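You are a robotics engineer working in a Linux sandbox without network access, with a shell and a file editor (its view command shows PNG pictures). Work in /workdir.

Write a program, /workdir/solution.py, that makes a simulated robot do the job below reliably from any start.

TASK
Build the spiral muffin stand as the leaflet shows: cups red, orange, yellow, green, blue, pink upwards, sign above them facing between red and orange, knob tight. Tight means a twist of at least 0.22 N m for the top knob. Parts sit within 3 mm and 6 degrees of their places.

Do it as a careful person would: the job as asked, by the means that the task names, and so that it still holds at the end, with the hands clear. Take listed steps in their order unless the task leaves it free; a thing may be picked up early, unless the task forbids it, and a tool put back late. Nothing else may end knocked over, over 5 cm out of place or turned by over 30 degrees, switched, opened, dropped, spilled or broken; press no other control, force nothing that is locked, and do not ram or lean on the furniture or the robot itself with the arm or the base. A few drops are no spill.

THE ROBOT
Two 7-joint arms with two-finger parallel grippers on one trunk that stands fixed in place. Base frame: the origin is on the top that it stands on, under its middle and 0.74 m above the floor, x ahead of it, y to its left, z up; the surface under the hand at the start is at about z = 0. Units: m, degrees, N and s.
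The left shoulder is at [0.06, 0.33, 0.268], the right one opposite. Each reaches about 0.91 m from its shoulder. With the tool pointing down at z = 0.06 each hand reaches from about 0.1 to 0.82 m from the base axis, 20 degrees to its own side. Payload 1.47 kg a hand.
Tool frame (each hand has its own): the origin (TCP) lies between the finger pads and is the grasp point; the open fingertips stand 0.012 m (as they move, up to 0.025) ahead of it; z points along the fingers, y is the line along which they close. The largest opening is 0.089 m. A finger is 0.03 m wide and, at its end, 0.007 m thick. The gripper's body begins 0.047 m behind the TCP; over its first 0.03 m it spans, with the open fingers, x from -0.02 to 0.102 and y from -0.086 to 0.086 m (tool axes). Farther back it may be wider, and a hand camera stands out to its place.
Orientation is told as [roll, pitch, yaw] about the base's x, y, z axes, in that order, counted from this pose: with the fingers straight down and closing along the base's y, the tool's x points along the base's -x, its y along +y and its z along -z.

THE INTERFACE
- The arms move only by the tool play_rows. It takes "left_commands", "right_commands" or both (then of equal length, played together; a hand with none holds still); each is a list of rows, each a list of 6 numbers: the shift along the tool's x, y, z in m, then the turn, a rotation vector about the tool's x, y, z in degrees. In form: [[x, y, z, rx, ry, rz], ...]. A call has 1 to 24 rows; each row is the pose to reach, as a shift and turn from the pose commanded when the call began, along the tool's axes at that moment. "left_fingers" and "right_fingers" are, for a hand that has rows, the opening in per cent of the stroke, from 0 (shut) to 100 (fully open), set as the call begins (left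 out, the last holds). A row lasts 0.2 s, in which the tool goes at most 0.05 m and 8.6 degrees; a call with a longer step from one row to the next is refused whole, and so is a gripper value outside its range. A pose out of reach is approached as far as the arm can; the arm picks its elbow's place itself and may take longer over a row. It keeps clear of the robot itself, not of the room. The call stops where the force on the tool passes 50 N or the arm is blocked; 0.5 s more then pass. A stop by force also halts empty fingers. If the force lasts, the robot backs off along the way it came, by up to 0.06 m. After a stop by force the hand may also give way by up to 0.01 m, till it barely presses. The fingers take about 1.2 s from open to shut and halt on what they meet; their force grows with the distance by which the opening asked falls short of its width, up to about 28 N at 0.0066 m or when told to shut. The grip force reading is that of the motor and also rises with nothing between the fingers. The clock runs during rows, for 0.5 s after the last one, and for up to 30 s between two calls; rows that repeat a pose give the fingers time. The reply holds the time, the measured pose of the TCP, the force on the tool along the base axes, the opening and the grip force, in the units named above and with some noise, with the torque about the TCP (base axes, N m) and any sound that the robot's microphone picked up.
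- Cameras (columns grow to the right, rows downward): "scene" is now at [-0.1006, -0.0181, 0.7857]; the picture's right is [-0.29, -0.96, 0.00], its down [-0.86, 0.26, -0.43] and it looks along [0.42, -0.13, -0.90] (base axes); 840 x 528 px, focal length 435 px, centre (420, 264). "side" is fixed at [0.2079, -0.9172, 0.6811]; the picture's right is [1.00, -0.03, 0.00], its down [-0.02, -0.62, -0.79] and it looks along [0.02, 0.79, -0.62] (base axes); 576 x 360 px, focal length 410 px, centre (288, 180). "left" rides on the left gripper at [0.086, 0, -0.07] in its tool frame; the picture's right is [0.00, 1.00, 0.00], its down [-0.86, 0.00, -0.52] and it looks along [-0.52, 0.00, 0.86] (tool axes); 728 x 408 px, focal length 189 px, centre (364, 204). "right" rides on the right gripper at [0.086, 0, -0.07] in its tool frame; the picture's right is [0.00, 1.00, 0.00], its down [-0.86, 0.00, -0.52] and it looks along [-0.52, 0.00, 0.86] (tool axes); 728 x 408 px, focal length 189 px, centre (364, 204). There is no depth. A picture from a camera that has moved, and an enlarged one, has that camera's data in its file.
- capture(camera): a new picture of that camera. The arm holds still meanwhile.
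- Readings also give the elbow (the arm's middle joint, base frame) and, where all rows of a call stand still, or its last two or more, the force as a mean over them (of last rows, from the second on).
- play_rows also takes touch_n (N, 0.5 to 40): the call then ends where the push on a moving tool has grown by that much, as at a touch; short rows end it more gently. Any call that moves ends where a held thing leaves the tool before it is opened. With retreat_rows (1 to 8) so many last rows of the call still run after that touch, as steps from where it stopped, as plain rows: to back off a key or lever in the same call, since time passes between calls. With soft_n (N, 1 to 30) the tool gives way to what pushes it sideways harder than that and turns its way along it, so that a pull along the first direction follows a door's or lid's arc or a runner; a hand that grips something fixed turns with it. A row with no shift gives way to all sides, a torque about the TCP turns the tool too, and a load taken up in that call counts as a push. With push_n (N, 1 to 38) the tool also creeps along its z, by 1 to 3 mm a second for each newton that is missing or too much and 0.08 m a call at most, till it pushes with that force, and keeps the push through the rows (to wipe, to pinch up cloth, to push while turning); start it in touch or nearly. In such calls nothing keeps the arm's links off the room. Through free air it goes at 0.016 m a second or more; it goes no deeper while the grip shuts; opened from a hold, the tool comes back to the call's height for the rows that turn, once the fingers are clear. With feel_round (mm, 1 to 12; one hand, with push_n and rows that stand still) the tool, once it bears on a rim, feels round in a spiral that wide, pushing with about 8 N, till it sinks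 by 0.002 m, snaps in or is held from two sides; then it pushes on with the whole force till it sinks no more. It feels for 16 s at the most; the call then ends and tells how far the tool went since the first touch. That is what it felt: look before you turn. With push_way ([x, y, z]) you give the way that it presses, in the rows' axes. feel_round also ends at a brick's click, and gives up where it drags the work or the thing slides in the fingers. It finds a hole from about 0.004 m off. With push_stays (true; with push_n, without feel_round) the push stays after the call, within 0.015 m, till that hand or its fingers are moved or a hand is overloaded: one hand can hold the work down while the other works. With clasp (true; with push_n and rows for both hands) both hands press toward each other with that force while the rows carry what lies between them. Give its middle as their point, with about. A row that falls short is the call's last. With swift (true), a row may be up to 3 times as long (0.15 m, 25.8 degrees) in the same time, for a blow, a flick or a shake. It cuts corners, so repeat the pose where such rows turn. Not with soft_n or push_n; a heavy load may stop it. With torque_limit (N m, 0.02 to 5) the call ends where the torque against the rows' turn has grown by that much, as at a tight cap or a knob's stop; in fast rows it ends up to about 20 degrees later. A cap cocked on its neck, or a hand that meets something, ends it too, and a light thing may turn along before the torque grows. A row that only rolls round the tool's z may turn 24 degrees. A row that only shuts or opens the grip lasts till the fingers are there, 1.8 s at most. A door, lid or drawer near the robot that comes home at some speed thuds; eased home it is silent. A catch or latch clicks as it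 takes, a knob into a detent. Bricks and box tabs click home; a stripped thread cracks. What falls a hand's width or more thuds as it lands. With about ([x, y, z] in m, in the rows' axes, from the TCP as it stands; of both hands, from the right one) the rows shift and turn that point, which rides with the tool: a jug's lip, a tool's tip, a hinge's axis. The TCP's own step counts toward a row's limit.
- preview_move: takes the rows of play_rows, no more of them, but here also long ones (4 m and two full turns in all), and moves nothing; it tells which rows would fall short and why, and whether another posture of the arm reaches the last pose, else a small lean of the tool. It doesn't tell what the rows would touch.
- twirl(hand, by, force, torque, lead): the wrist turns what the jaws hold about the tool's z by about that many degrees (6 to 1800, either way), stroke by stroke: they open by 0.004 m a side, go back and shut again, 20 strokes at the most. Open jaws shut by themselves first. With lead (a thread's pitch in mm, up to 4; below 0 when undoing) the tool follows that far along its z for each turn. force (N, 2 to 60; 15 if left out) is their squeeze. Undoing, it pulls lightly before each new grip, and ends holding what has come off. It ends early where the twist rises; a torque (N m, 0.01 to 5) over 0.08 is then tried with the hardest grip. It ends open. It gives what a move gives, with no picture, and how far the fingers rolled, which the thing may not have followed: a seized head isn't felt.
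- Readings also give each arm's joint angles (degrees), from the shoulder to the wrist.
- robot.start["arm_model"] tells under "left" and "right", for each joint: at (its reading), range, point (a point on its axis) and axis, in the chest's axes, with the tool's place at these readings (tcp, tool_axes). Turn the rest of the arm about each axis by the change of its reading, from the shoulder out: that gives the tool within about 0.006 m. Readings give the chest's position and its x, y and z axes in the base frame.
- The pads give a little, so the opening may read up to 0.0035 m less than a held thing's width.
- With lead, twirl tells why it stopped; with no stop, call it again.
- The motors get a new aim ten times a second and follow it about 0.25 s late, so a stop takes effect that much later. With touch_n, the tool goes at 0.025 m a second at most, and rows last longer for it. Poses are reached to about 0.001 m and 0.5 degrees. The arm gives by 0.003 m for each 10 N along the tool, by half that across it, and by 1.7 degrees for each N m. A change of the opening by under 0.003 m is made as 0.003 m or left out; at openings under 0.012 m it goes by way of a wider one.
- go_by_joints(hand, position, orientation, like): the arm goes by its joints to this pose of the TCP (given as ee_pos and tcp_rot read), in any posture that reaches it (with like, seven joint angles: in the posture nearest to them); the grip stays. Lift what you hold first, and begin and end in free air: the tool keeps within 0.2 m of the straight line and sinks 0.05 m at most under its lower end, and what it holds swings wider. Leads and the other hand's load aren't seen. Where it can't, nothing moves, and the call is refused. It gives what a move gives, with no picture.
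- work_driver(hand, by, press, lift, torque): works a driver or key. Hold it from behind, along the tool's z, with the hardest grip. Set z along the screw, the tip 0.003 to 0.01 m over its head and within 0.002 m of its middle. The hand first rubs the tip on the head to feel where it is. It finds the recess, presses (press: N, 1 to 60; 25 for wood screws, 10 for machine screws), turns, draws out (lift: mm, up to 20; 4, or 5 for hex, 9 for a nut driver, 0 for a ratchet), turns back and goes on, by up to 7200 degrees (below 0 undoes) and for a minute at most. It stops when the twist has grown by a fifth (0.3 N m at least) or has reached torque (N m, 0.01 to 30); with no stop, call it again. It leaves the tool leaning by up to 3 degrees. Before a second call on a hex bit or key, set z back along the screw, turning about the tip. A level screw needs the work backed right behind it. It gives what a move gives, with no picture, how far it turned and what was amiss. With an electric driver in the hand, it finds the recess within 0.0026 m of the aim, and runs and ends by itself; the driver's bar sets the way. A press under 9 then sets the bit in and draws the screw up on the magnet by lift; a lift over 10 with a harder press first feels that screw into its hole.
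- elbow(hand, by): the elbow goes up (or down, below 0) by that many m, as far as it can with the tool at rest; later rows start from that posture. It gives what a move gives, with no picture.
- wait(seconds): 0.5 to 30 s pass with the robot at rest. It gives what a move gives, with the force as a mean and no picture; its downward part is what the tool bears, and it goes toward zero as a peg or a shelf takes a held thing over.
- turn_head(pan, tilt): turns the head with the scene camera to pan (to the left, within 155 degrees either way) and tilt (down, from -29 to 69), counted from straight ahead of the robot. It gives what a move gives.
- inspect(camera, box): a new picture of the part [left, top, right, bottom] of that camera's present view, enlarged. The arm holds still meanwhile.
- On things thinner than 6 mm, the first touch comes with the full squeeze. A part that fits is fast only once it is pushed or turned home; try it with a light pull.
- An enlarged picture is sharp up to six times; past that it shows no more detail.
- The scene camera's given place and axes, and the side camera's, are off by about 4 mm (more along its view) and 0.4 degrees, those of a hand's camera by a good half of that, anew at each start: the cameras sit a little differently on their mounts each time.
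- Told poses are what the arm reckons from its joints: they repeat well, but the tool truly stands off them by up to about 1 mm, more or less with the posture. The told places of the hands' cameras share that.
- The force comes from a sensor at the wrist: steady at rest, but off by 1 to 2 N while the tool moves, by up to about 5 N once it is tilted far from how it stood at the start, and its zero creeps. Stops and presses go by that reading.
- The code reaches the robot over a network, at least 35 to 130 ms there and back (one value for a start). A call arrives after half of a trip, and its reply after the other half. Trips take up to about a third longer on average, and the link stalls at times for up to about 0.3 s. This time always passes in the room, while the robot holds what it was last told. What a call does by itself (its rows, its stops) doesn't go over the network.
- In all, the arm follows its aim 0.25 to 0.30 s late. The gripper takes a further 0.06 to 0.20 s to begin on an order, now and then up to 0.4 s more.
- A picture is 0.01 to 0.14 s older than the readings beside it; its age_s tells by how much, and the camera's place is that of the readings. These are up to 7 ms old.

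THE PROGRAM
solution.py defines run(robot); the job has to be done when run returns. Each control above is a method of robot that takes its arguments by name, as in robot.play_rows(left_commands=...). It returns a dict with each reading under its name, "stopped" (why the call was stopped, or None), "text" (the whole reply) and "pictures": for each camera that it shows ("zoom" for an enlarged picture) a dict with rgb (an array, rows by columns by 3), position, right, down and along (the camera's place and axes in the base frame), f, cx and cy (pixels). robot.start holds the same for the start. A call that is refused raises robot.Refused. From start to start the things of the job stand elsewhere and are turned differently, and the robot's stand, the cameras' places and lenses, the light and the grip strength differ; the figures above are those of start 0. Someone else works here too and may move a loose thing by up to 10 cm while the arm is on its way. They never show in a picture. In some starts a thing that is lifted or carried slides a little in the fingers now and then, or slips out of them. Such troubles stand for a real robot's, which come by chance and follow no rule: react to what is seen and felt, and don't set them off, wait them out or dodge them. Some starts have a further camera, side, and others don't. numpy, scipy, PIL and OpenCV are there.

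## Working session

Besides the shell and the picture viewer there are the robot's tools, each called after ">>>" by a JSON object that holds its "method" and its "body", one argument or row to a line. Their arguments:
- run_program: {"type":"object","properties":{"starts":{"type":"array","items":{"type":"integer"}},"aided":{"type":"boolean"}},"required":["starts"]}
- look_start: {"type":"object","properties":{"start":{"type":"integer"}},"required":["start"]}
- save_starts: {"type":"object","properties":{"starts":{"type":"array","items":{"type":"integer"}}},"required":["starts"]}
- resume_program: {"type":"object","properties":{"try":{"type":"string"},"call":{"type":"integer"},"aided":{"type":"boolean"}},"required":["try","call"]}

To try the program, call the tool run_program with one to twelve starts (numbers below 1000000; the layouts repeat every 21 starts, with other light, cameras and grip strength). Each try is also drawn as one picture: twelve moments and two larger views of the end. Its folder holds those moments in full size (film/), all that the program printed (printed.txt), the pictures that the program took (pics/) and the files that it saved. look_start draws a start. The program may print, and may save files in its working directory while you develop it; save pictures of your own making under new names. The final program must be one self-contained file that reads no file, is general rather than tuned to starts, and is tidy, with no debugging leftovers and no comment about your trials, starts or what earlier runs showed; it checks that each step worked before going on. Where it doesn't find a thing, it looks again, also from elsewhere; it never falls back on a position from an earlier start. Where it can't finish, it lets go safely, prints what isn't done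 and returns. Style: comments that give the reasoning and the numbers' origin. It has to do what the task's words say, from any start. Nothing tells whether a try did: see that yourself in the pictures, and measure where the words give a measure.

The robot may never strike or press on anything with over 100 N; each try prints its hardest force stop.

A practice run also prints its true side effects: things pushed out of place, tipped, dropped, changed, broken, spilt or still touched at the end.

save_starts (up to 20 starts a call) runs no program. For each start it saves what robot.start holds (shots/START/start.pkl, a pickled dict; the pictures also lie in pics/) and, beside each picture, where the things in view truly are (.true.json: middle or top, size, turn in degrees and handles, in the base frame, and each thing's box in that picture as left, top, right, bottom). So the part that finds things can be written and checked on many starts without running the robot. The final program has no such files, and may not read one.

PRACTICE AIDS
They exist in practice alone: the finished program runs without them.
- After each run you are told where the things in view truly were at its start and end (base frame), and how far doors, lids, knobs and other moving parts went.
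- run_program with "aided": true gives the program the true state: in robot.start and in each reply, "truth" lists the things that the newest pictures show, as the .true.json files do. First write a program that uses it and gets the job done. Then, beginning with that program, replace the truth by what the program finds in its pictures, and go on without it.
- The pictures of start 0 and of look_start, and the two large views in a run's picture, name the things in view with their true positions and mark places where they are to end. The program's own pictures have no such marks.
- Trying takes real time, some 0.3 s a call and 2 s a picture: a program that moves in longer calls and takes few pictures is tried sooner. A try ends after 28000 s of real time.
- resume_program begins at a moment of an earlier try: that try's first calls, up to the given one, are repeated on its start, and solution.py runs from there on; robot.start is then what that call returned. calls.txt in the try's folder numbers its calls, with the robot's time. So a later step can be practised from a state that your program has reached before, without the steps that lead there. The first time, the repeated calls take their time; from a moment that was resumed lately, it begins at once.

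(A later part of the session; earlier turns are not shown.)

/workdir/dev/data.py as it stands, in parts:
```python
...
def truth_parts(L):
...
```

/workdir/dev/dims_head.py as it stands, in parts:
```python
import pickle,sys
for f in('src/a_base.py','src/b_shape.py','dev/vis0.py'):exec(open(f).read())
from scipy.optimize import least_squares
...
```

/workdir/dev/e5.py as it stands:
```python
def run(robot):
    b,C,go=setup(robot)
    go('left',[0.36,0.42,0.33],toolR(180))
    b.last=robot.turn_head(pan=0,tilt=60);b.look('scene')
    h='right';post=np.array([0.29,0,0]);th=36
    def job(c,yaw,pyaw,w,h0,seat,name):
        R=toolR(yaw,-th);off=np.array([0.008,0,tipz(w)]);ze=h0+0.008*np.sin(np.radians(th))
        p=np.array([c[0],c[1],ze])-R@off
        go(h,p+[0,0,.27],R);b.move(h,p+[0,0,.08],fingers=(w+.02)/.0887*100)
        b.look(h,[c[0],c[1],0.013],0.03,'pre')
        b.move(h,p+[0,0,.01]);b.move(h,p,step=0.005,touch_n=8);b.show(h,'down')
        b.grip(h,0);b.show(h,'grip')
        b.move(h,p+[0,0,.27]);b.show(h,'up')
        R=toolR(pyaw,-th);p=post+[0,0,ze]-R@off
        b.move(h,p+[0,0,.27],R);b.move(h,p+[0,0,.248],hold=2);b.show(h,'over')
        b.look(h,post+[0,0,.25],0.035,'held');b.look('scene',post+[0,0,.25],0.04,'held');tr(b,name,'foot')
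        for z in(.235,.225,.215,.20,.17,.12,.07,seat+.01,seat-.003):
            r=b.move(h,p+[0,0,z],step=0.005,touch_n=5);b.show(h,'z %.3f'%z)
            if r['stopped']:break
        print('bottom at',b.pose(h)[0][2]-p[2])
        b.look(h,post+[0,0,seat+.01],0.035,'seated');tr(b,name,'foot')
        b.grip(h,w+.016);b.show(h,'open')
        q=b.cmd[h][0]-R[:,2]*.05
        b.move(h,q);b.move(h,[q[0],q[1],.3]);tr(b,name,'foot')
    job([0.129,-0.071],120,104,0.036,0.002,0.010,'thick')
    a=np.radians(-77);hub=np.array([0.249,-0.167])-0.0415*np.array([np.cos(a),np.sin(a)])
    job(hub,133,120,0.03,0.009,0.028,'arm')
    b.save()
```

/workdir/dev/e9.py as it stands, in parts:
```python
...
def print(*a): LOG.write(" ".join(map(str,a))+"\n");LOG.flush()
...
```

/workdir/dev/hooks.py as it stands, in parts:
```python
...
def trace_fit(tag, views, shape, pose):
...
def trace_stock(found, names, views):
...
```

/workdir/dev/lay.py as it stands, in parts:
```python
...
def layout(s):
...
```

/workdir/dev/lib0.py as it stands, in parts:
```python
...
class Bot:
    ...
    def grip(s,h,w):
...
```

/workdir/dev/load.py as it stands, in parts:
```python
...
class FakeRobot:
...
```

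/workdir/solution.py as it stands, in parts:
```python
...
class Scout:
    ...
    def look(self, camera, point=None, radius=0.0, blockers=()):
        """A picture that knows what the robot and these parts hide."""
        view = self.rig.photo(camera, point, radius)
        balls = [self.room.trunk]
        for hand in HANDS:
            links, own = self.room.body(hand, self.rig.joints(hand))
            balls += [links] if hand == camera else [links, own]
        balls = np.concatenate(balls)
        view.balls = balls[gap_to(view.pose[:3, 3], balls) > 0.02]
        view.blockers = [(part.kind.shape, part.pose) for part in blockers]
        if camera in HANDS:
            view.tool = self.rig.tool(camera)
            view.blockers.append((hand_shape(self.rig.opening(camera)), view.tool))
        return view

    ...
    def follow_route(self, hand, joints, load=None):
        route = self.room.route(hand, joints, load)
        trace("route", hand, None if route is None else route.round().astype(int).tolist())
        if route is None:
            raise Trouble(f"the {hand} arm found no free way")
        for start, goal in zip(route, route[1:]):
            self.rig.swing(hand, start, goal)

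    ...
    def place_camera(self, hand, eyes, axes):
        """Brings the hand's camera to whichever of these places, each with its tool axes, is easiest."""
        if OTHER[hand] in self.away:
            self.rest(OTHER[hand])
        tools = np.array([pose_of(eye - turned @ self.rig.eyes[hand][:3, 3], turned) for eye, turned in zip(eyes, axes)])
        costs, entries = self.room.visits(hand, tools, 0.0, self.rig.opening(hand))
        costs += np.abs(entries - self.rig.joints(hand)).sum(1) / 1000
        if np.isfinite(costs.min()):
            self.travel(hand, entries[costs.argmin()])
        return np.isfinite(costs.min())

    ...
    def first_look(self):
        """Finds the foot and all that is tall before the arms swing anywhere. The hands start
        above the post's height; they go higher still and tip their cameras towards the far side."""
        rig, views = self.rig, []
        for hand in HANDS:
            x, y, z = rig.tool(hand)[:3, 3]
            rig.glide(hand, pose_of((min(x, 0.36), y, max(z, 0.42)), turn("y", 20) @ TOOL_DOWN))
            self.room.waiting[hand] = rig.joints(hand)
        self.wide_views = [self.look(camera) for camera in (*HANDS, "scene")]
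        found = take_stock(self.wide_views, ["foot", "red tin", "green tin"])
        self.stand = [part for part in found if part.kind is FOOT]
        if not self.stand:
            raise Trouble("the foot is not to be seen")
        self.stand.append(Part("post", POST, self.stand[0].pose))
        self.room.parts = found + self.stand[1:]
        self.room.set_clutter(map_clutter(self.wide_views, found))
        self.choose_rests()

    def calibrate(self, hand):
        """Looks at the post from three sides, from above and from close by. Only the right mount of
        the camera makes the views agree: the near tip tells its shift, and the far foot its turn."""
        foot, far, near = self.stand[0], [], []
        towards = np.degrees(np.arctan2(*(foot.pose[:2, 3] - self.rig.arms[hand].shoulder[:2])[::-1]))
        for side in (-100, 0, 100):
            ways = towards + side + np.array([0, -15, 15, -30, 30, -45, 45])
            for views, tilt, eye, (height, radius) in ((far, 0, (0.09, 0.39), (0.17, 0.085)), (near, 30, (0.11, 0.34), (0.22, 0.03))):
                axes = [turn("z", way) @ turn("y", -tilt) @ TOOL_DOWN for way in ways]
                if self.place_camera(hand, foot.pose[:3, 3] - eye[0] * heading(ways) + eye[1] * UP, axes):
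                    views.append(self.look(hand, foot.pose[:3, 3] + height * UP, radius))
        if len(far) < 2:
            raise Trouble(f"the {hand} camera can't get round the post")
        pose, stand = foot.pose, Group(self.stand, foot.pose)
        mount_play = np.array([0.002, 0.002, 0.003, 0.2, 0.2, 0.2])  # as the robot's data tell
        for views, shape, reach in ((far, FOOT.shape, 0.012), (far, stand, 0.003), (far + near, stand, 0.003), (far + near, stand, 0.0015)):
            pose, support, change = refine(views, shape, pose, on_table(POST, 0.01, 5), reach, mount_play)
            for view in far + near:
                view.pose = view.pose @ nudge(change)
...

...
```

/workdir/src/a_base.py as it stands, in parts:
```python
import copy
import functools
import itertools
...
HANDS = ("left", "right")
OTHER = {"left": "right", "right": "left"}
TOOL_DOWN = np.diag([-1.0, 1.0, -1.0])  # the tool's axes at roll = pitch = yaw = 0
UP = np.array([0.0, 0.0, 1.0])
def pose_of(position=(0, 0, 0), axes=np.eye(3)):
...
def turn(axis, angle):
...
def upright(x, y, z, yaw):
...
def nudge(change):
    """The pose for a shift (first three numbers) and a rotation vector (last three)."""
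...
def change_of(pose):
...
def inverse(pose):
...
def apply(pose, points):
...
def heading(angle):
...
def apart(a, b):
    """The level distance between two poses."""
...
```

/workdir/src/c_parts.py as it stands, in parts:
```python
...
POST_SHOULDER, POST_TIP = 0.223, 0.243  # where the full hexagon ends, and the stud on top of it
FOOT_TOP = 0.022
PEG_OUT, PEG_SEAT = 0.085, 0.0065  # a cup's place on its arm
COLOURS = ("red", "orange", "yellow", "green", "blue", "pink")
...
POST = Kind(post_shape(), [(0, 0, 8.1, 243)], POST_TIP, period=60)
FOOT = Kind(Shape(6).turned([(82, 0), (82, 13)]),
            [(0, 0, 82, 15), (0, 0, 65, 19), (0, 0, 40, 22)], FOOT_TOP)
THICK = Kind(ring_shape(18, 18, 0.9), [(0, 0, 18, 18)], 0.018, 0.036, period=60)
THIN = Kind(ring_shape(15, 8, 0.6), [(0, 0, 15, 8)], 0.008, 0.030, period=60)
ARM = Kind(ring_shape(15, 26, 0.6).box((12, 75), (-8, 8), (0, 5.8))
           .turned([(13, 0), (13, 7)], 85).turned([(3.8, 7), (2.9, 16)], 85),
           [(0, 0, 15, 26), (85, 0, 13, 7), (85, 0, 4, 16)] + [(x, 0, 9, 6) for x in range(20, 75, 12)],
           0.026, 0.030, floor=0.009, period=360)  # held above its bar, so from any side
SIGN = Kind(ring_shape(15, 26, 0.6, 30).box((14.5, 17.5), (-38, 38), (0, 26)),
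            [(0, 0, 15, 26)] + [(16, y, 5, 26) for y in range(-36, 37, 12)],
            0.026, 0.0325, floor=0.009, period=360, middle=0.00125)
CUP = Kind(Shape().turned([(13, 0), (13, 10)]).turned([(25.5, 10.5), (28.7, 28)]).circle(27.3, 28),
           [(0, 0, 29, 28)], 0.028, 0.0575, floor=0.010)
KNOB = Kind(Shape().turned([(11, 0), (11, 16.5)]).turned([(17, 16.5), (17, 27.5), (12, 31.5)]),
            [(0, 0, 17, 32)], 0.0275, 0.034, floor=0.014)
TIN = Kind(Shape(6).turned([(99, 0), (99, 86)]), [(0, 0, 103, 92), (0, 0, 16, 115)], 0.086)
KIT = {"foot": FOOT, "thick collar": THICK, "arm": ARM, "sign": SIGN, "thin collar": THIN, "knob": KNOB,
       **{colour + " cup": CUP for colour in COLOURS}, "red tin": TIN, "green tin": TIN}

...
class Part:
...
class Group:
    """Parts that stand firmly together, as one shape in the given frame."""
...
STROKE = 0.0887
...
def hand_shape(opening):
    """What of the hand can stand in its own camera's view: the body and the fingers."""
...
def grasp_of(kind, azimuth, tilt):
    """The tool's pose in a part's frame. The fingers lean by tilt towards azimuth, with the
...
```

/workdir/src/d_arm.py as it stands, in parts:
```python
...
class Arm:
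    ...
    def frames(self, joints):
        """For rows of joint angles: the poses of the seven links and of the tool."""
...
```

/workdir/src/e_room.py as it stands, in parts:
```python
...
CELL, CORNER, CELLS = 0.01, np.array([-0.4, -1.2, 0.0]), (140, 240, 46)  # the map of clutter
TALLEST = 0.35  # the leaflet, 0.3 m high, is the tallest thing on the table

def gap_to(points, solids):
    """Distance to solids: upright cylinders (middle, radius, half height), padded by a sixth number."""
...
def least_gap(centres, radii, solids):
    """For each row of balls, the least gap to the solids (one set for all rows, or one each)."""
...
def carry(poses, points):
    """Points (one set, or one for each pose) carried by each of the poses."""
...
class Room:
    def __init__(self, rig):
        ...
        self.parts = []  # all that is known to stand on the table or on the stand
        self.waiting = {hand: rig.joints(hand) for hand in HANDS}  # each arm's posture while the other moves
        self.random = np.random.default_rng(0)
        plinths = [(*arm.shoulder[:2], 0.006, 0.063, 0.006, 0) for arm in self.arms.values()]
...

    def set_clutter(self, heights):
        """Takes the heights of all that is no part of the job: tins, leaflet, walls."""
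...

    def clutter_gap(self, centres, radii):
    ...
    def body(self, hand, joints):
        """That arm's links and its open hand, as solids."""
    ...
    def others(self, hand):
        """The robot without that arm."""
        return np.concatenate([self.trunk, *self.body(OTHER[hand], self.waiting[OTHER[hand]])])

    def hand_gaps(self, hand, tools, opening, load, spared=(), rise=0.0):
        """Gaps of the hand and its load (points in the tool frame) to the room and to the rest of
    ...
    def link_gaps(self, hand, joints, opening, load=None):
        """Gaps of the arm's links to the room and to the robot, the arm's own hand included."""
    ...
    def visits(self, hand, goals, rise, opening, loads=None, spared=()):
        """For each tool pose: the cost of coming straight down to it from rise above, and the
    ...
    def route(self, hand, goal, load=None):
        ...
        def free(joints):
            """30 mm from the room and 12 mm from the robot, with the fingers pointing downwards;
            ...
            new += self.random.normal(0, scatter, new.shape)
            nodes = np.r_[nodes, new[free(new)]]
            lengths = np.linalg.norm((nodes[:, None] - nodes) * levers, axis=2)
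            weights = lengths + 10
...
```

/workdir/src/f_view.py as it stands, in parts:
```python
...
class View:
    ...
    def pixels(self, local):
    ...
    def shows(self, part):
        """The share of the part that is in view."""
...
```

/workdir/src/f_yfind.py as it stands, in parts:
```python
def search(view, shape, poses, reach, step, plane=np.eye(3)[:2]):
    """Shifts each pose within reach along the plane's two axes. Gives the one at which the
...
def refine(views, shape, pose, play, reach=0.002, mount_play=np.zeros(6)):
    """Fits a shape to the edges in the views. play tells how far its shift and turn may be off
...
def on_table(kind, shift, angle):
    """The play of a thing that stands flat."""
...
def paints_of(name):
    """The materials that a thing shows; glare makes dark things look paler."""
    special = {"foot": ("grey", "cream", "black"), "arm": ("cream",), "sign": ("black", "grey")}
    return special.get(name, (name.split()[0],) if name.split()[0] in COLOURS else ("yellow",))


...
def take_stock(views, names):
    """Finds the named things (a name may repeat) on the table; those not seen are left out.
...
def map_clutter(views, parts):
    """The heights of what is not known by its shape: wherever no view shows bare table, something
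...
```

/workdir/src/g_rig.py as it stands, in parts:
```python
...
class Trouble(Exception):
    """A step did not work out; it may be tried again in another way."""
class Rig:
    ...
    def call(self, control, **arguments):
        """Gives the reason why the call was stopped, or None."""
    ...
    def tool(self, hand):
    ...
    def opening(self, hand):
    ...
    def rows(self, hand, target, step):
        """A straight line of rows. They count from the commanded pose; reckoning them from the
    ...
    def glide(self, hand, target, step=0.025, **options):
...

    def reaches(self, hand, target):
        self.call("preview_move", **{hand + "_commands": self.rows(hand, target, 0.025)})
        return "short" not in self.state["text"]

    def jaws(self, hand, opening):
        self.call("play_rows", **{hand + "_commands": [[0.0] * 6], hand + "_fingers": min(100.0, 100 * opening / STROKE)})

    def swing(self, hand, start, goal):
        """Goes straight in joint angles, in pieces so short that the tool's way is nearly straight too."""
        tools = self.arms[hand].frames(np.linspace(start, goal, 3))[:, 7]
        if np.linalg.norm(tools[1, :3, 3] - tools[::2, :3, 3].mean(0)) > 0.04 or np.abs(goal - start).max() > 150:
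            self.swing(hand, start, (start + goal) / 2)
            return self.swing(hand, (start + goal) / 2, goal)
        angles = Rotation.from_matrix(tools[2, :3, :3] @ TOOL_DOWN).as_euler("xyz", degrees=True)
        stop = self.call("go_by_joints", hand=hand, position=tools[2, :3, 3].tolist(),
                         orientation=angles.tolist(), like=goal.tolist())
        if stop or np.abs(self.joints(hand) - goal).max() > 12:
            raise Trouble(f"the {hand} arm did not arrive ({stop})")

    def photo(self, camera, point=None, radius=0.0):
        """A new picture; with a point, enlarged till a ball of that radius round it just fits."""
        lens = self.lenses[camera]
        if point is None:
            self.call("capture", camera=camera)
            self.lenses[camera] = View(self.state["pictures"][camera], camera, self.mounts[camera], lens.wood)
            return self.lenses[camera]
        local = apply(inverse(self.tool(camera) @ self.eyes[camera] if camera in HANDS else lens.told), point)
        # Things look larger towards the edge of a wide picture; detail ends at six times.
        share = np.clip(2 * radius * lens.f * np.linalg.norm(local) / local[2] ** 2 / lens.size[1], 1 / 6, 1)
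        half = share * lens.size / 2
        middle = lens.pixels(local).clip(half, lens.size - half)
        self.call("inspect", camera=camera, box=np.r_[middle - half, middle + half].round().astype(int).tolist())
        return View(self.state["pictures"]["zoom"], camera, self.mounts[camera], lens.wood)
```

View /tmp/a.png

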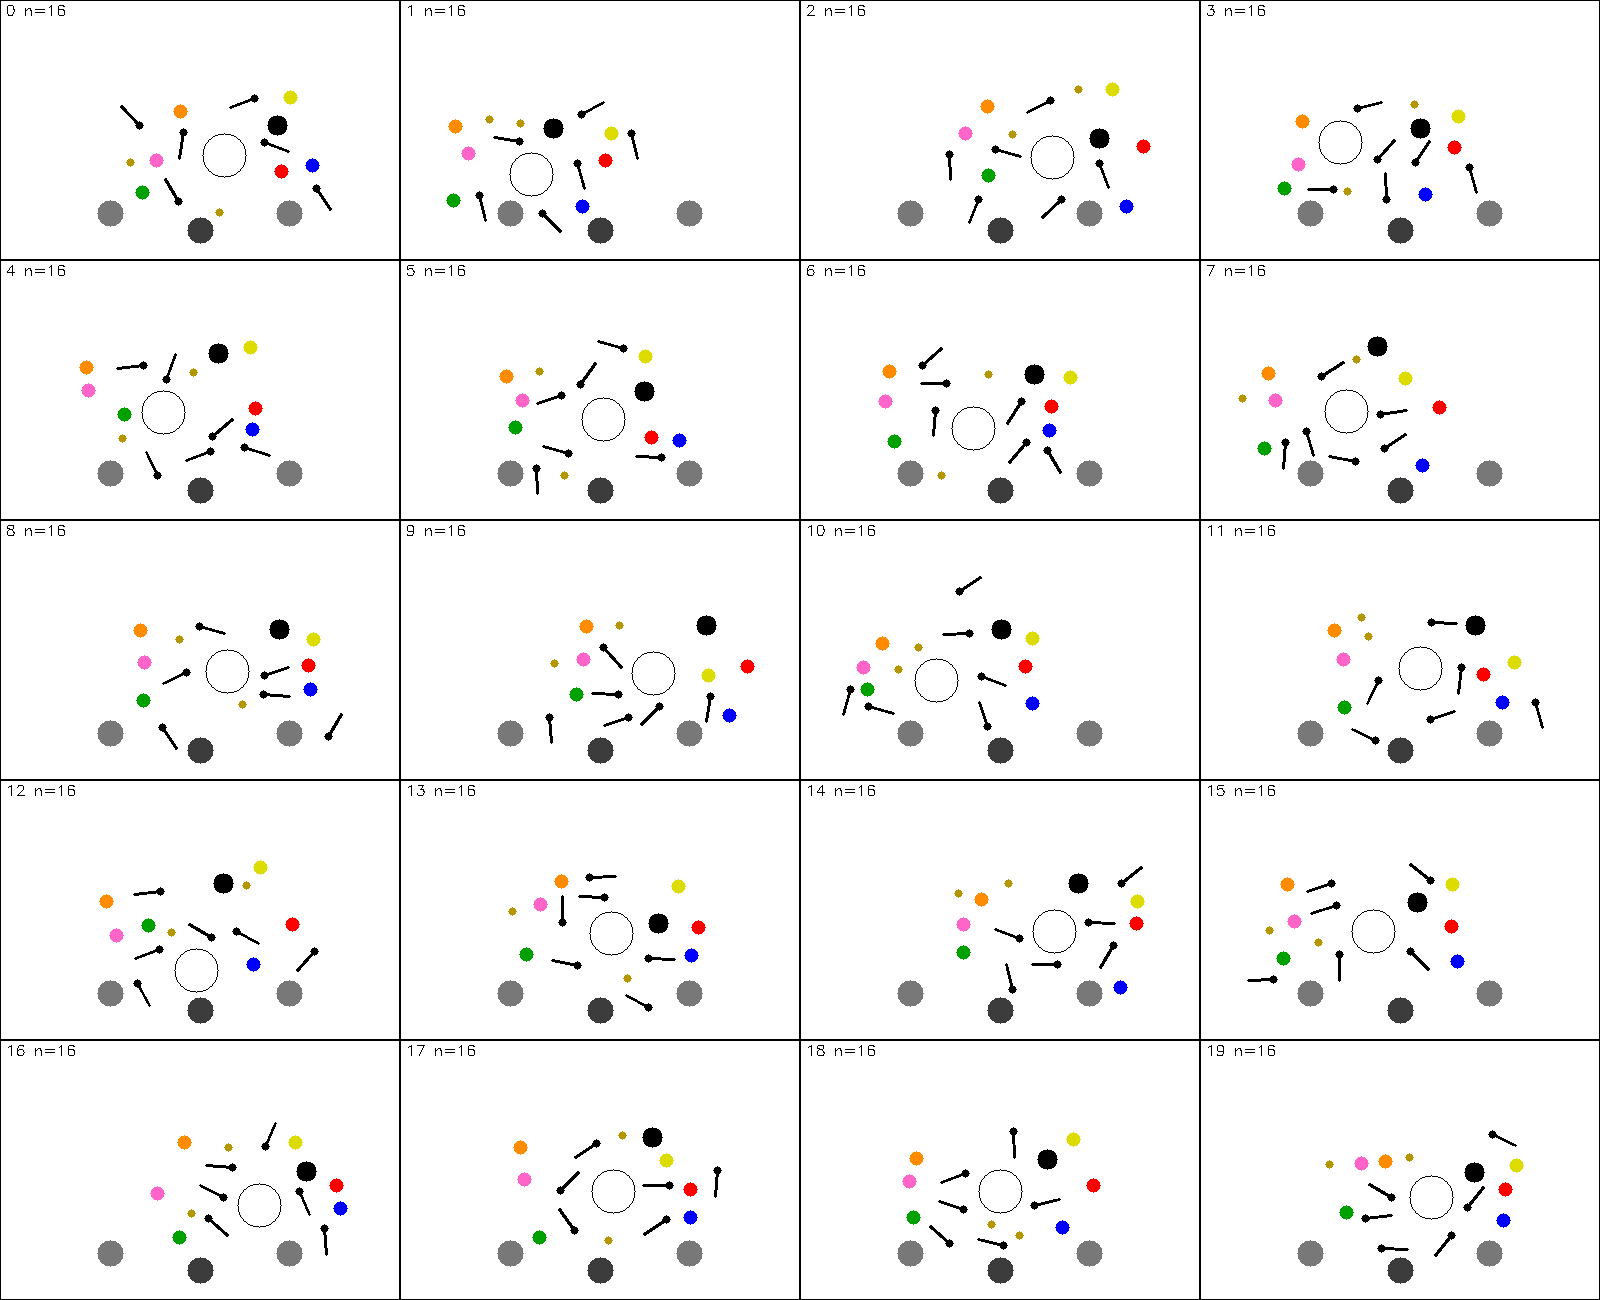

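```bash
cd /workdir; cp -r src /tmp/src_015; python - <<'E'
import re
def sub(f,a,b,n=1):
    t=open(f).read();assert t.count(a)>=1,(f,a);open(f,'w').write(t.replace(a,b) if n==0 else t.replace(a,b,n))
sub('src/a_base.py','import copy\n','import contextlib\nimport copy\n')
f='src/e_room.py'
sub(f,"""        self.waiting = {hand: rig.joints(hand) for hand in HANDS}  # each arm's posture while the other moves
""","""        self.rests = {hand: rig.joints(hand) for hand in HANDS}  # each arm's posture while the other moves
""")
sub(f,"self.waiting[OTHER[hand]]","self.rests[OTHER[hand]]")
sub(f,"""    def set_clutter(self, heights):""","""    def now(self):
        \"\"\"The room with the arms where they stand, in place of where they rest.\"\"\"
        room = copy.copy(self)
        room.rests = {hand: self.rig.joints(hand) for hand in HANDS}
        return room

    def set_clutter(self, heights):""")
sub(f,"""            nodes = np.r_[nodes, new[free(new)]]
""","""            nodes = np.r_[nodes, new[free(new) & (np.abs(new[:, 1]) > BENT)]]
""")
sub(f,"""TALLEST = 0.35""","""BENT = 6  # with a straighter shoulder a pose does not tell its first and third joint apart
TALLEST = 0.35""")
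f='src/g_rig.py'
t=open(f).read();i=t.index('    def swing(')
open(f,'w').write(t[:i]+'''    def swing(self, hand, start, goal):
        """Goes straight in joint angles, in pieces so short that the tool's way is nearly straight
        too. Tells whether the arm took up the postures that were asked."""
        tools = self.arms[hand].frames(np.linspace(start, goal, 3))[:, 7]
        if np.linalg.norm(tools[1, :3, 3] - tools[::2, :3, 3].mean(0)) > 0.04 or np.abs(goal - start).max() > 150:
            middle = max((start + share * (goal - start) for share in (0.5, 0.42, 0.58, 0.35, 0.65)),
                         key=lambda joints: min(abs(joints[1]), BENT))
            return self.swing(hand, start, middle) and self.swing(hand, middle, goal)
        angles = Rotation.from_matrix(tools[2, :3, :3] @ TOOL_DOWN).as_euler("xyz", degrees=True)
        stop = self.call("go_by_joints", hand=hand, position=tools[2, :3, 3].tolist(),
                         orientation=angles.tolist(), like=goal.tolist())
        trace_swing(hand, goal, self.joints(hand))
        if stop:
            raise Trouble(f"the {hand} arm was stopped on its way: {stop}")
        return np.abs(self.joints(hand) - goal).max() < 10

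    def photo(self, camera, points=None, margin=0.0):
        """A new picture; a hand's can be enlarged till it just shows these points with a margin."""
        lens = self.lenses[camera]
        if points is None:
            self.call("capture", camera=camera)
            return View(self.state["pictures"][camera], camera, self.mounts[camera], lens.wood)
        local = apply(inverse(self.tool(camera) @ self.eyes[camera]), np.atleast_2d(points))
        # Things look larger towards the edge of a wide picture; detail ends at six times.
        border = margin * lens.f * np.linalg.norm(local, axis=1, keepdims=True) / local[:, 2:] ** 2
        low, high = (lens.pixels(local) - border).min(0), (lens.pixels(local) + border).max(0)
        half = np.clip(max((high - low) / lens.size), 1 / 6, 1) * lens.size / 2
        middle = ((low + high) / 2).clip(half, lens.size - half)
        self.call("inspect", camera=camera, box=np.r_[middle - half, middle + half].round().astype(int).tolist())
        return View(self.state["pictures"]["zoom"], camera, self.mounts[camera], lens.wood)
''')
sub(f,'''    def reaches(self, hand, target):
        self.call("preview_move", **{hand + "_commands": self.rows(hand, target, 0.025)})
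        return "short" not in self.state["text"]

''','')
sub('src/f_yfind.py','''    """The materials that a thing shows; glare makes dark things look paler."""
    special = {"foot": ("grey", "cream", "black"), "arm": ("cream",), "sign": ("black", "grey")}
    return special.get(name, (name.split()[0],) if name.split()[0] in COLOURS else ("yellow",))''','''    """The materials that a thing shows. Glare makes dark things look paler, and brass mirrors the red tin."""
    special = {"foot": ("grey", "cream", "black"), "arm": ("cream",), "sign": ("black", "grey")}
    return special.get(name, (name.split()[0],) if name.split()[0] in COLOURS else ("yellow", "orange", "red"))''')
E
cat > src/h_eyes.py <<'E'


# ---------------------------------------------------------------------------------------------
# Getting about and looking: one arm moves at a time, while the other rests out of the way.
# ---------------------------------------------------------------------------------------------
class Scout:
    def __init__(self, robot):
        self.rig = Rig(robot)
        self.room = Room(self.rig)
        self.stand = []  # the foot, its post, and what has been put on it
        self.away = set(HANDS)  # the arms that are not at rest
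        self.calibrated = set()  # the hands that have measured the stand where it now stands
        self.wide_views = []
        self.watched = None  # the arms' joint angles at the last look at the stand

    def look(self, camera, points=None, margin=0.0, blockers=()):
        """A picture that knows what the robot and these parts hide."""
        view = self.rig.photo(camera, points, margin)
        balls = [self.room.trunk]
        for hand in HANDS:
            links, own = self.room.body(hand, self.rig.joints(hand))
            balls += [links] if hand == camera else [links, own]
        balls = np.concatenate(balls)
        view.balls = balls[gap_to(view.pose[:3, 3], balls) > 0.02]
        view.blockers = [(part.kind.shape, part.pose) for part in blockers]
        if camera in HANDS:
            view.tool = self.rig.tool(camera)
            view.blockers.append((hand_shape(self.rig.opening(camera)), view.tool))
        return view

    def move_stand(self, pose):
        change = pose @ inverse(self.stand[0].pose)
        for part in self.stand:
            part.pose = change @ part.pose

    def watch_stand(self):
        """The stand is the one tall thing that someone may move, so the head looks for it before
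        and after each swing of an arm. That camera is good to about 12 mm."""
        joints = np.r_[self.rig.joints("left"), self.rig.joints("right")]
        if self.watched is not None and np.abs(joints - self.watched).max() < 1:
            return
        self.watched = joints
        view, foot = self.look("scene"), self.stand[0]
        shape = Group(self.stand, foot.pose)
        here = search(view, shape, [foot.pose], 0.012, 0.002)[0]
        pose = search(view, shape, [foot.pose], 0.12, 0.003)[1]
        there, pose = search(view, shape, [pose], 0.004, 0.002)
        trace_watch(view, shape, foot.pose, pose, here, there)
        if there > max(0.4, here + 0.15):
            self.move_stand(pose)
            self.calibrated.clear()
            self.choose_rests()
            raise Trouble("the stand has been moved")

    def travel(self, hand, joints, load=None):
        self.watch_stand()
        self.rest(OTHER[hand])
        self.away.add(hand)
        self.follow_route(hand, joints, load)
        self.watch_stand()

    def follow_route(self, hand, joints, load=None):
        """Where the arm takes up another posture than was asked, the way is planned anew from there."""
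        for _ in range(3):
            route = self.room.now().route(hand, joints, load)
            trace("route", hand, None if route is None else route.round().astype(int).tolist())
            if route is not None and all(self.rig.swing(hand, *ends) for ends in zip(route, route[1:])):
                return
        raise Trouble(f"the {hand} arm found no free way")

    def rest(self, hand):
        if hand in self.away:
            self.follow_route(hand, self.room.rests[hand])
            self.away.discard(hand)

    def choose_rests(self):
        """Each arm rests folded upright, swivelled as far from the stand and the middle as it can."""
        for hand, arm in self.rig.arms.items():
            joints = np.array([(swivel, -20, 0, 55, 0, 145, 0) for swivel in np.arange(-90.0, 91, 15)])
            balls = arm.balls(arm.frames(joints))[:, arm.links > 0, :2]
            space = np.minimum(np.linalg.norm(balls - self.stand[0].pose[:2, 3], axis=2), np.abs(balls[..., 1]) + 0.1).min(1)
            tools = arm.frames(joints)[:, 7]
            clear = np.minimum(self.room.hand_gaps(hand, tools, STROKE, None)[0], self.room.link_gaps(hand, joints, STROKE)[0])
            self.room.rests[hand] = joints[np.argmax(space + 10 * clear.clip(None, 0.035))]
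        self.away = set(HANDS)

    def place_camera(self, hand, eyes, axes):
        """Brings the hand's camera to whichever of these places, each with its tool axes, is easiest."""
        tools = np.array([pose_of(eye - turned @ self.rig.eyes[hand][:3, 3], turned) for eye, turned in zip(eyes, axes)])
        costs, entries = self.room.visits(hand, tools, 0.0, self.rig.opening(hand))
        costs += np.abs(entries - self.rig.joints(hand)).sum(1) / 1000
        if np.isfinite(costs.min()):
            self.travel(hand, entries[costs.argmin()])
        return np.isfinite(costs.min())

    def first_look(self):
        """Finds the foot and all that is tall before the arms swing anywhere. The hands start above
        the post's height; they go higher still and tip their cameras towards the far side. While
        something is missing, the head and the hands turn to either side and look again."""
        rig, (pan, tilt), names = self.rig, self.rig.state["head pan, tilt"], ["foot", "red tin", "green tin"]
        for aside in (0, 25, -25):
            for hand in HANDS:
                x, y, z = rig.tool(hand)[:3, 3]
                rig.glide(hand, pose_of((min(x, 0.36), y, max(z, 0.42)), turn("z", aside) @ turn("y", 20) @ TOOL_DOWN))
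            if aside:
                rig.call("turn_head", pan=pan + aside, tilt=tilt)
            self.wide_views += [self.look(camera) for camera in (*HANDS, "scene")]
            found = take_stock(self.wide_views, names)
            if len(found) == len(names):
                break
        if aside:
            rig.call("turn_head", pan=pan, tilt=tilt)
        for foot in (part for part in found if part.kind is FOOT):
            self.stand = [foot, Part("post", POST, foot.pose)]
        if not self.stand:
            raise Trouble("the foot is not to be seen")
        self.room.parts = found + self.stand[1:]
        self.room.set_clutter(map_clutter(self.wide_views, found))
        self.choose_rests()

    def calibrate(self, hand):
        """Looks at the post from three sides, from above and from close by. Only the right mount of
        the camera makes the views agree: the near tip tells its shift, and the far foot its turn."""
        foot, far, near = self.stand[0], [], []
        towards = np.degrees(np.arctan2(*(foot.pose[:2, 3] - self.rig.arms[hand].shoulder[:2])[::-1]))
        for side in (-100, 0, 100):
            ways = towards + side + np.array([0, -15, 15, -30, 30, -45, 45])
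            for views, tilt, eye, (height, radius) in ((far, 0, (0.09, 0.39), (0.17, 0.085)), (near, 30, (0.11, 0.34), (0.22, 0.03))):
                axes = [turn("z", way) @ turn("y", -tilt) @ TOOL_DOWN for way in ways]
                if self.place_camera(hand, foot.pose[:3, 3] - eye[0] * heading(ways) + eye[1] * UP, axes):
                    views.append(self.look(hand, foot.pose[:3, 3] + height * UP, radius))
        if len(far) < 2:
            raise Trouble(f"the {hand} camera can't get round the post")
        pose, stand, upper = foot.pose, Group(self.stand, foot.pose), Group(self.stand[1:], foot.pose)
        mount_play = np.array([0.002, 0.002, 0.003, 0.2, 0.2, 0.2])  # as the robot's data tell
        for views, shape, reach in ((far, FOOT.shape, 0.012), (far, stand, 0.003), (far + near, stand, 0.003), (far + near, stand, 0.0015)):
            pose, _, change = refine(views, shape, pose, on_table(POST, 0.01, 5), reach, mount_play)
            for view in far + near:
                view.pose = view.pose @ nudge(change)
            if shape is FOOT.shape:
                turns = [pose @ upright(0, 0, 0, angle) for angle in range(-30, 30, 3)]
                pose = max(turns, key=lambda turned: sum(search(view, upper, [turned], 0.003, 0.0007)[0] for view in far + near))
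        supports = [refine([view], stand, pose, np.zeros(6))[1] for view in views]
        trace("calibrate", hand, pose, np.array(supports), change_of(inverse(far[0].told) @ far[0].pose))
        trace_fit("calibrate", views, stand, pose)
        if min(supports) < 0.3:
            raise Trouble("the views of the post do not agree")
        self.rig.mounts[hand] = change_of(inverse(far[0].told) @ far[0].pose)
        self.move_stand(pose)
        self.calibrated.add(hand)

    def survey(self, names):
        """Finds the named parts from half a metre up: over both halves of the table, and from
        further places for as long as one is missing."""
        tins = [part for part in self.room.parts if part.kind is TIN]
        middle = np.mean([tin.pose[1, 3] for tin in tins]) if len(tins) == 2 else 0.0
        places = [(0.27, 0.22), (0.27, -0.22), (0.1, -0.45), (0.1, 0.45), (0.1, 0.15), (0.1, -0.15),
                  (0.45, -0.2), (0.45, 0.2), (0.3, 0.5), (0.3, -0.5)]
        axes = [turn("z", yaw) @ turn("y", 15) @ TOOL_DOWN for yaw in (0, 20, -20, 160, 180, 200)]
        views, found, mapping = [], [], len(self.stand) == 2
        for count, (x, y) in enumerate(places):
            eye = np.array([x, middle + y, 0.52])
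            hand = HANDS[int((y if count < 2 else eye[1]) < 0)]
            if hand not in self.calibrated:
                self.calibrate(hand)
            if self.place_camera(hand, [eye] * len(axes), axes):
                views.append(self.look(hand, eye * (1, 1, 0), 0.29, self.stand[1:]))
                if mapping and count < 2:
                    self.wide_views.append(self.look(hand))
            if count:
                found = take_stock(views, names)
                if len(found) == len(names):
                    break
        self.room.parts = tins + self.stand + found
        trace_stock(found, names, views)
        if mapping:
            self.room.set_clutter(map_clutter(self.wide_views, self.room.parts))
E
cat > src/i_plan.py <<'E'


# ---------------------------------------------------------------------------------------------
# Planning: which hand takes which part with which grip.
# ---------------------------------------------------------------------------------------------
LIFT = 0.09  # the straight way over a part on the table
HOVER = POST_TIP + 0.06  # a part's underside comes to the stand at this height
SLANT = 38  # what goes far down the post is held at this tilt, so that the post passes the gripper's body


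def leaflet():
    """The steps: each part's name and its pose on the foot, with x along the lowest arm."""
    arms = [upright(0, 0, FOOT_TOP + THICK.height + i * ARM.height, 60 * i) for i in range(6)]
    top = arms[-1][2, 3] + ARM.height
    return [("thick collar", upright(0, 0, FOOT_TOP, 0)), *(("arm", pose) for pose in arms),
            *((colour + " cup", pose @ upright(PEG_OUT, 0, PEG_SEAT, 0)) for colour, pose in zip(COLOURS, arms)),
            ("sign", upright(0, 0, top, 30)), ("thin collar", upright(0, 0, top + SIGN.height, 0)),
            ("knob", upright(0, 0, top + SIGN.height + THIN.height, 0))]


STEPS = leaflet()
TURNS = {name: index for index, (name, _) in enumerate(STEPS)}  # the last step that needs each name


@functools.cache
def grips_of(kind):
    """The ways to hold a kind: rows of azimuth, tilt and whether it suits the stand; the tool's
    poses; and the part's outline in the tool's frame. An arm's bar must not point at the camera,
    and the sign is held across its face."""
    azimuths = {ARM: range(-150, 151, 10), SIGN: (90, 270)}.get(kind, range(0, 360, 15))
    for_stand, for_table = {THICK: ((SLANT,), (0, 20)), ARM: ((SLANT,), (0, 20)), CUP: ((0, 20, -20), (SLANT,)),
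                            SIGN: ((0, 15, -15, 30), (-30,)), KNOB: ((0,), (20,)), THIN: ((0,), (10, -10))}[kind]
    grips = np.array([(azimuth, tilt, tilt in for_stand) for tilt in for_stand + for_table for azimuth in azimuths])
    grasps = np.array([grasp_of(kind, *grip[:2]) for grip in grips])
    return grips, grasps, np.array([apply(inverse(grasp), kind.shape.points[::8]) for grasp in grasps])


def opening_for(kind):
    return round(kind.width + 0.016, 3)


def stands_on_table(pose):
    return pose[2, 3] < FOOT_TOP / 2


@dataclass
class Plan:
    cost: float
    hand: str
    part: Part
    spin: float  # turns the part's frame, by one of its symmetries, to suit the grasp
    grasp: np.ndarray
    fetch_joints: np.ndarray
    place_joints: np.ndarray


class Planner(Scout):
    @property
    def done(self):
        """How many steps are done."""
        return max(len(self.stand) - 2, 0)

    @property
    def loose(self):
        return [part for part in self.room.parts if part.kind is not TIN and part not in self.stand]

    @contextlib.contextmanager
    def foreseen(self, count, gone=(), yaw=0):
        """Within this the room is as it will be after that many steps, without the parts that are gone."""
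        real, frame = (self.room.parts, self.stand), self.stand[0].pose @ upright(0, 0, 0, yaw)
        coming = [Part(name, KIT[name], frame @ place) for name, place in STEPS[self.done:count]]
        self.room.parts, self.stand = [part for part in real[0] if part not in gone] + coming, real[1] + coming
        try:
            yield frame
        finally:
            self.room.parts, self.stand = real

    def bearers(self, pose):
        """What of the stand a part at that pose touches, or slides along."""
        if stands_on_table(pose):
            return []
        if apart(pose, self.stand[0].pose) < PEG_OUT / 2:
            return [self.stand[1], [part for part in self.stand if part.kind not in (CUP, POST)][-1]]
        arms = [part for part in self.stand if part.kind is ARM]
        return [min(arms, key=lambda arm: abs(arm.pose[2, 3] + PEG_SEAT - pose[2, 3]))]

    def access(self, kind, pose, spared=(), any_grip=False):
        """For each hand and grip: the cost of coming to a part at that pose, and the joint angles."""
        grips, grasps, loads = grips_of(kind)
        tried = (grips[:, 2] > 0) | any_grip
        rise = LIFT if stands_on_table(pose) else HOVER - pose[2, 3]
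        costs, joints = np.full((2, len(grips)), np.inf), np.zeros((2, len(grips), 7))
        for i, hand in enumerate(HANDS):
            costs[i, tried], joints[i, tried] = self.room.visits(
                hand, pose @ grasps[tried], rise, opening_for(kind), loads[tried], [*spared, *self.bearers(pose)])
        return costs, joints

    def pair(self, part, fetching, placing):
        """The easiest plan that joins these two accesses with one grip, or None."""
        grips, grasps, _ = grips_of(part.kind)
        spins = grips[:, None, 0] - grips[:, 0]
        same = (grips[:, None, 1] == grips[:, 1]) & (spins % (part.kind.period or 1) == 0)
        costs = fetching[0][:, :, None] + placing[0][:, None] + np.abs(grips[:, 1]) / 100
        costs += np.abs(fetching[1][:, :, None] - placing[1][:, None]).sum(3) / 1000
        side, i, j = np.unravel_index(np.where(same, costs, np.inf).argmin(), costs.shape)
        if same[i, j] and np.isfinite(costs[side, i, j]):
            return Plan(costs[side, i, j], HANDS[side], part, spins[i, j], grasps[j], fetching[1][side, i], placing[1][side, j])
        return None

    def plan(self, parts, target):
        """The easiest way to take one of these like parts to the target in one grip, or None."""
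        plans, placing = [], self.access(parts[0].kind, target, parts[:len(parts) == 1])
        if not np.isfinite(placing[0].min()):
            raise Trouble(f"no hand reaches the place of the {parts[0].name}")
        for part in parts:
            plans.append(self.pair(part, self.access(part.kind, part.pose, [part]), placing))
        return min(filter(None, plans), key=lambda plan: plan.cost, default=None)

    def shut_in(self, parts, count, gone=()):
        """Those of the parts that no hand could take any more after that many steps."""
        found = []
        for part in (part for part in parts if apart(part.pose, self.stand[0].pose) < 0.3):
            with self.foreseen(count, [*gone, *(other for other in self.loose if TURNS[other.name] < TURNS[part.name])]):
                if not np.isfinite(self.access(part.kind, part.pose, [part], any_grip=True)[0].min()):
                    found.append(part)
        return found

    def free_places(self, kind):
        """Poses on the table with room all round, the roomiest first, and those in front before those aside."""
        places = np.array([upright(x, y, 0, yaw) for x in np.arange(0.16, 0.58, 0.04) for y in np.arange(-0.52, 0.53, 0.04)
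                           for yaw in range(0, 360, 60 if kind.period > 60 else 360)])
        solids, middle = Part("", kind, np.eye(4)).solids(), self.stand[0].pose[:2, 3]
        around = np.r_[self.room.solids(), self.room.trunk, [(*middle, 0, PEG_OUT + 0.06, 0, 0)]] + (0, 0, 0, 0.03, 0.3, 0)
        centres = carry(places, solids[:, :3])
        gaps = np.minimum(least_gap(centres, solids[:, 3], around), self.room.clutter_gap(centres, solids[:, 3] + 0.03))
        order = np.argsort(0.1 * np.hypot(places[:, 0, 3] - 0.33, places[:, 1, 3]) - gaps)
        return places[order[gaps[order] > -0.015]]

    def detour(self, parts, step):
        """A plan that takes one of the parts to a place on the table from which it can go onto the
        stand at that step, and the place; or None."""
        kind, best = parts[0].kind, None
        fetchings = {part: self.access(kind, part.pose, [part], any_grip=True) for part in parts}
        with self.foreseen(step, parts) as frame:
            placing = self.access(kind, frame @ STEPS[step][1])
        for count, place in enumerate(self.free_places(kind)[:150]):
            with self.foreseen(step):
                onward = self.pair(parts[0], self.access(kind, place), placing)
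            if onward:
                setting = self.access(kind, place, any_grip=True)
                for plan in filter(None, (self.pair(part, fetchings[part], setting) for part in parts)):
                    best = min(best or (np.inf,), (plan.cost + onward.cost, plan, place), key=lambda entry: entry[0])
            if best and count >= 10:
                break
        return best and best[1:]

    def choose_spiral(self):
        """The lowest arm may point along any of the post's six flats. Takes the one that leaves the
        hands most room for the cups and the sign, and turns the foot's frame to it."""
        costs = {yaw: [] for yaw in range(0, 360, 60)}
        for yaw, (step, (name, place)) in itertools.product(costs, enumerate(STEPS)):
            if KIT[name] in (CUP, SIGN):
                with self.foreseen(step, self.loose, yaw) as frame:
                    costs[yaw].append(min(self.access(KIT[name], frame @ place)[0].min(), 100))
        trace("spiral", np.round(list(costs.values()), 1).tolist())
        self.move_stand(self.stand[0].pose @ upright(0, 0, 0, min(costs, key=lambda yaw: np.square(costs[yaw]).sum())))

    def next_move(self):
        """The plan for the next part and its place on the table; None for its place on the stand.
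        Of the arms, those go first that the growing stand would shut in; any other part that it
        would shut in is moved out beforehand."""
        name, place = STEPS[self.done]
        parts, target = [part for part in self.loose if part.name == name], self.stand[0].pose @ place
        if not parts:
            raise Trouble(f"the {name} is not to be seen")
        urgent = self.shut_in(parts, TURNS[name]) if len(parts) > 1 else []
        plan = (urgent and self.plan(urgent, target)) or self.plan(parts, target)
        if plan is None:
            detour = (urgent and self.detour(urgent, self.done)) or self.detour(parts, self.done)
            if not detour:
                raise Trouble(f"no hand can take the {name} to its place")
            return detour
        for part in self.shut_in([part for part in self.loose if part is not plan.part], self.done + 1, [plan.part]):
            detour = self.detour([part], min(TURNS[part.name], self.done + 1) if part.kind is ARM else TURNS[part.name])
            if detour:
                return detour
        return plan, None
E
git status 2>/dev/null | head -1; mv src/i_job.py src/j_job.py
cat > dev/p1.py <<'E'
# offline planning through all steps from the true layouts
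exec(open('/workdir/dev/load.py').read())
import lay
def trace(*a):
    if a[0]=='spiral' and V: print(*a)
V=len(sys.argv)>2
for s in eval(sys.argv[1]):
    t0=time.time();D=pickle.load(open(f'/workdir/shots/{s}/start.pkl','rb'));J=Planner(FakeRobot(D))
    T=truth_parts(lay.layout(s));foot=[p for p in T if p.kind is FOOT][0]
    views=[View(D['pictures'][c],c) for c in ('scene','left','right')]
    for v in views:
        v.balls=np.concatenate([J.room.trunk]+[b for h in HANDS for b in J.room.body(h,J.rig.joints(h))[:1 if h==v.camera else 2]]);v.balls=v.balls[gap_to(v.pose[:3,3],v.balls)>.02]
        if v.camera in HANDS: v.blockers=[(hand_shape(.089),J.rig.tool(v.camera))]
    T+=take_stock(views,['red tin','green tin']+['knob']*(not any(p.kind is KNOB for p in T)))
    J.stand=[foot,Part('post',POST,foot.pose)];J.room.parts=T+J.stand[1:];J.room.set_clutter(map_clutter(views,T));J.choose_rests();J.choose_spiral()
    out=[]
    try:
        while J.done<16:
            name=STEPS[J.done][0]
            if name=='knob' and not J.loose: out.append('(no knob)');break
            plan,place=J.next_move();p=plan.part;tag=p.name.split()[0][:5]+plan.hand[0].upper()+'%.0f'%plan.cost
            if place is None: p.pose=foot.pose@STEPS[J.done][1];J.stand.append(p);out.append(tag)
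            else: p.pose=place;out.append('['+tag+']')
            if len(out)>30: raise Trouble('loop')
    except Trouble as e: out.append('!! '+str(e))
    print(s,' '.join(out),'%.0fs'%(time.time()-t0),flush=True)
E
sed -i '1,/^def opening_for/d' src/j_job.py; head -30 src/j_job.py
```

```text
    return round(kind.width + 0.016, 3)


@dataclass
class Plan:
    cost: float
    hand: str
    part: Part
    spin: float  # turns the part's frame, by one of its symmetries, to suit the grasp
    grasp: np.ndarray
    fetch_joints: np.ndarray
    place_joints: np.ndarray


@dataclass
class Load:
    hand: str
    part: Part
    pose: np.ndarray  # in the tool's frame

    def outline(self):
        return apply(self.pose, self.part.kind.shape.points[::8])


def ball_round(part, margin):
    """The middle and the radius of a ball round the part."""
    points = part.kind.shape.points
    return apply(part.pose, (points.min(0) + points.max(0)) / 2), np.linalg.norm(np.ptp(points, axis=0)) / 2 + margin
```

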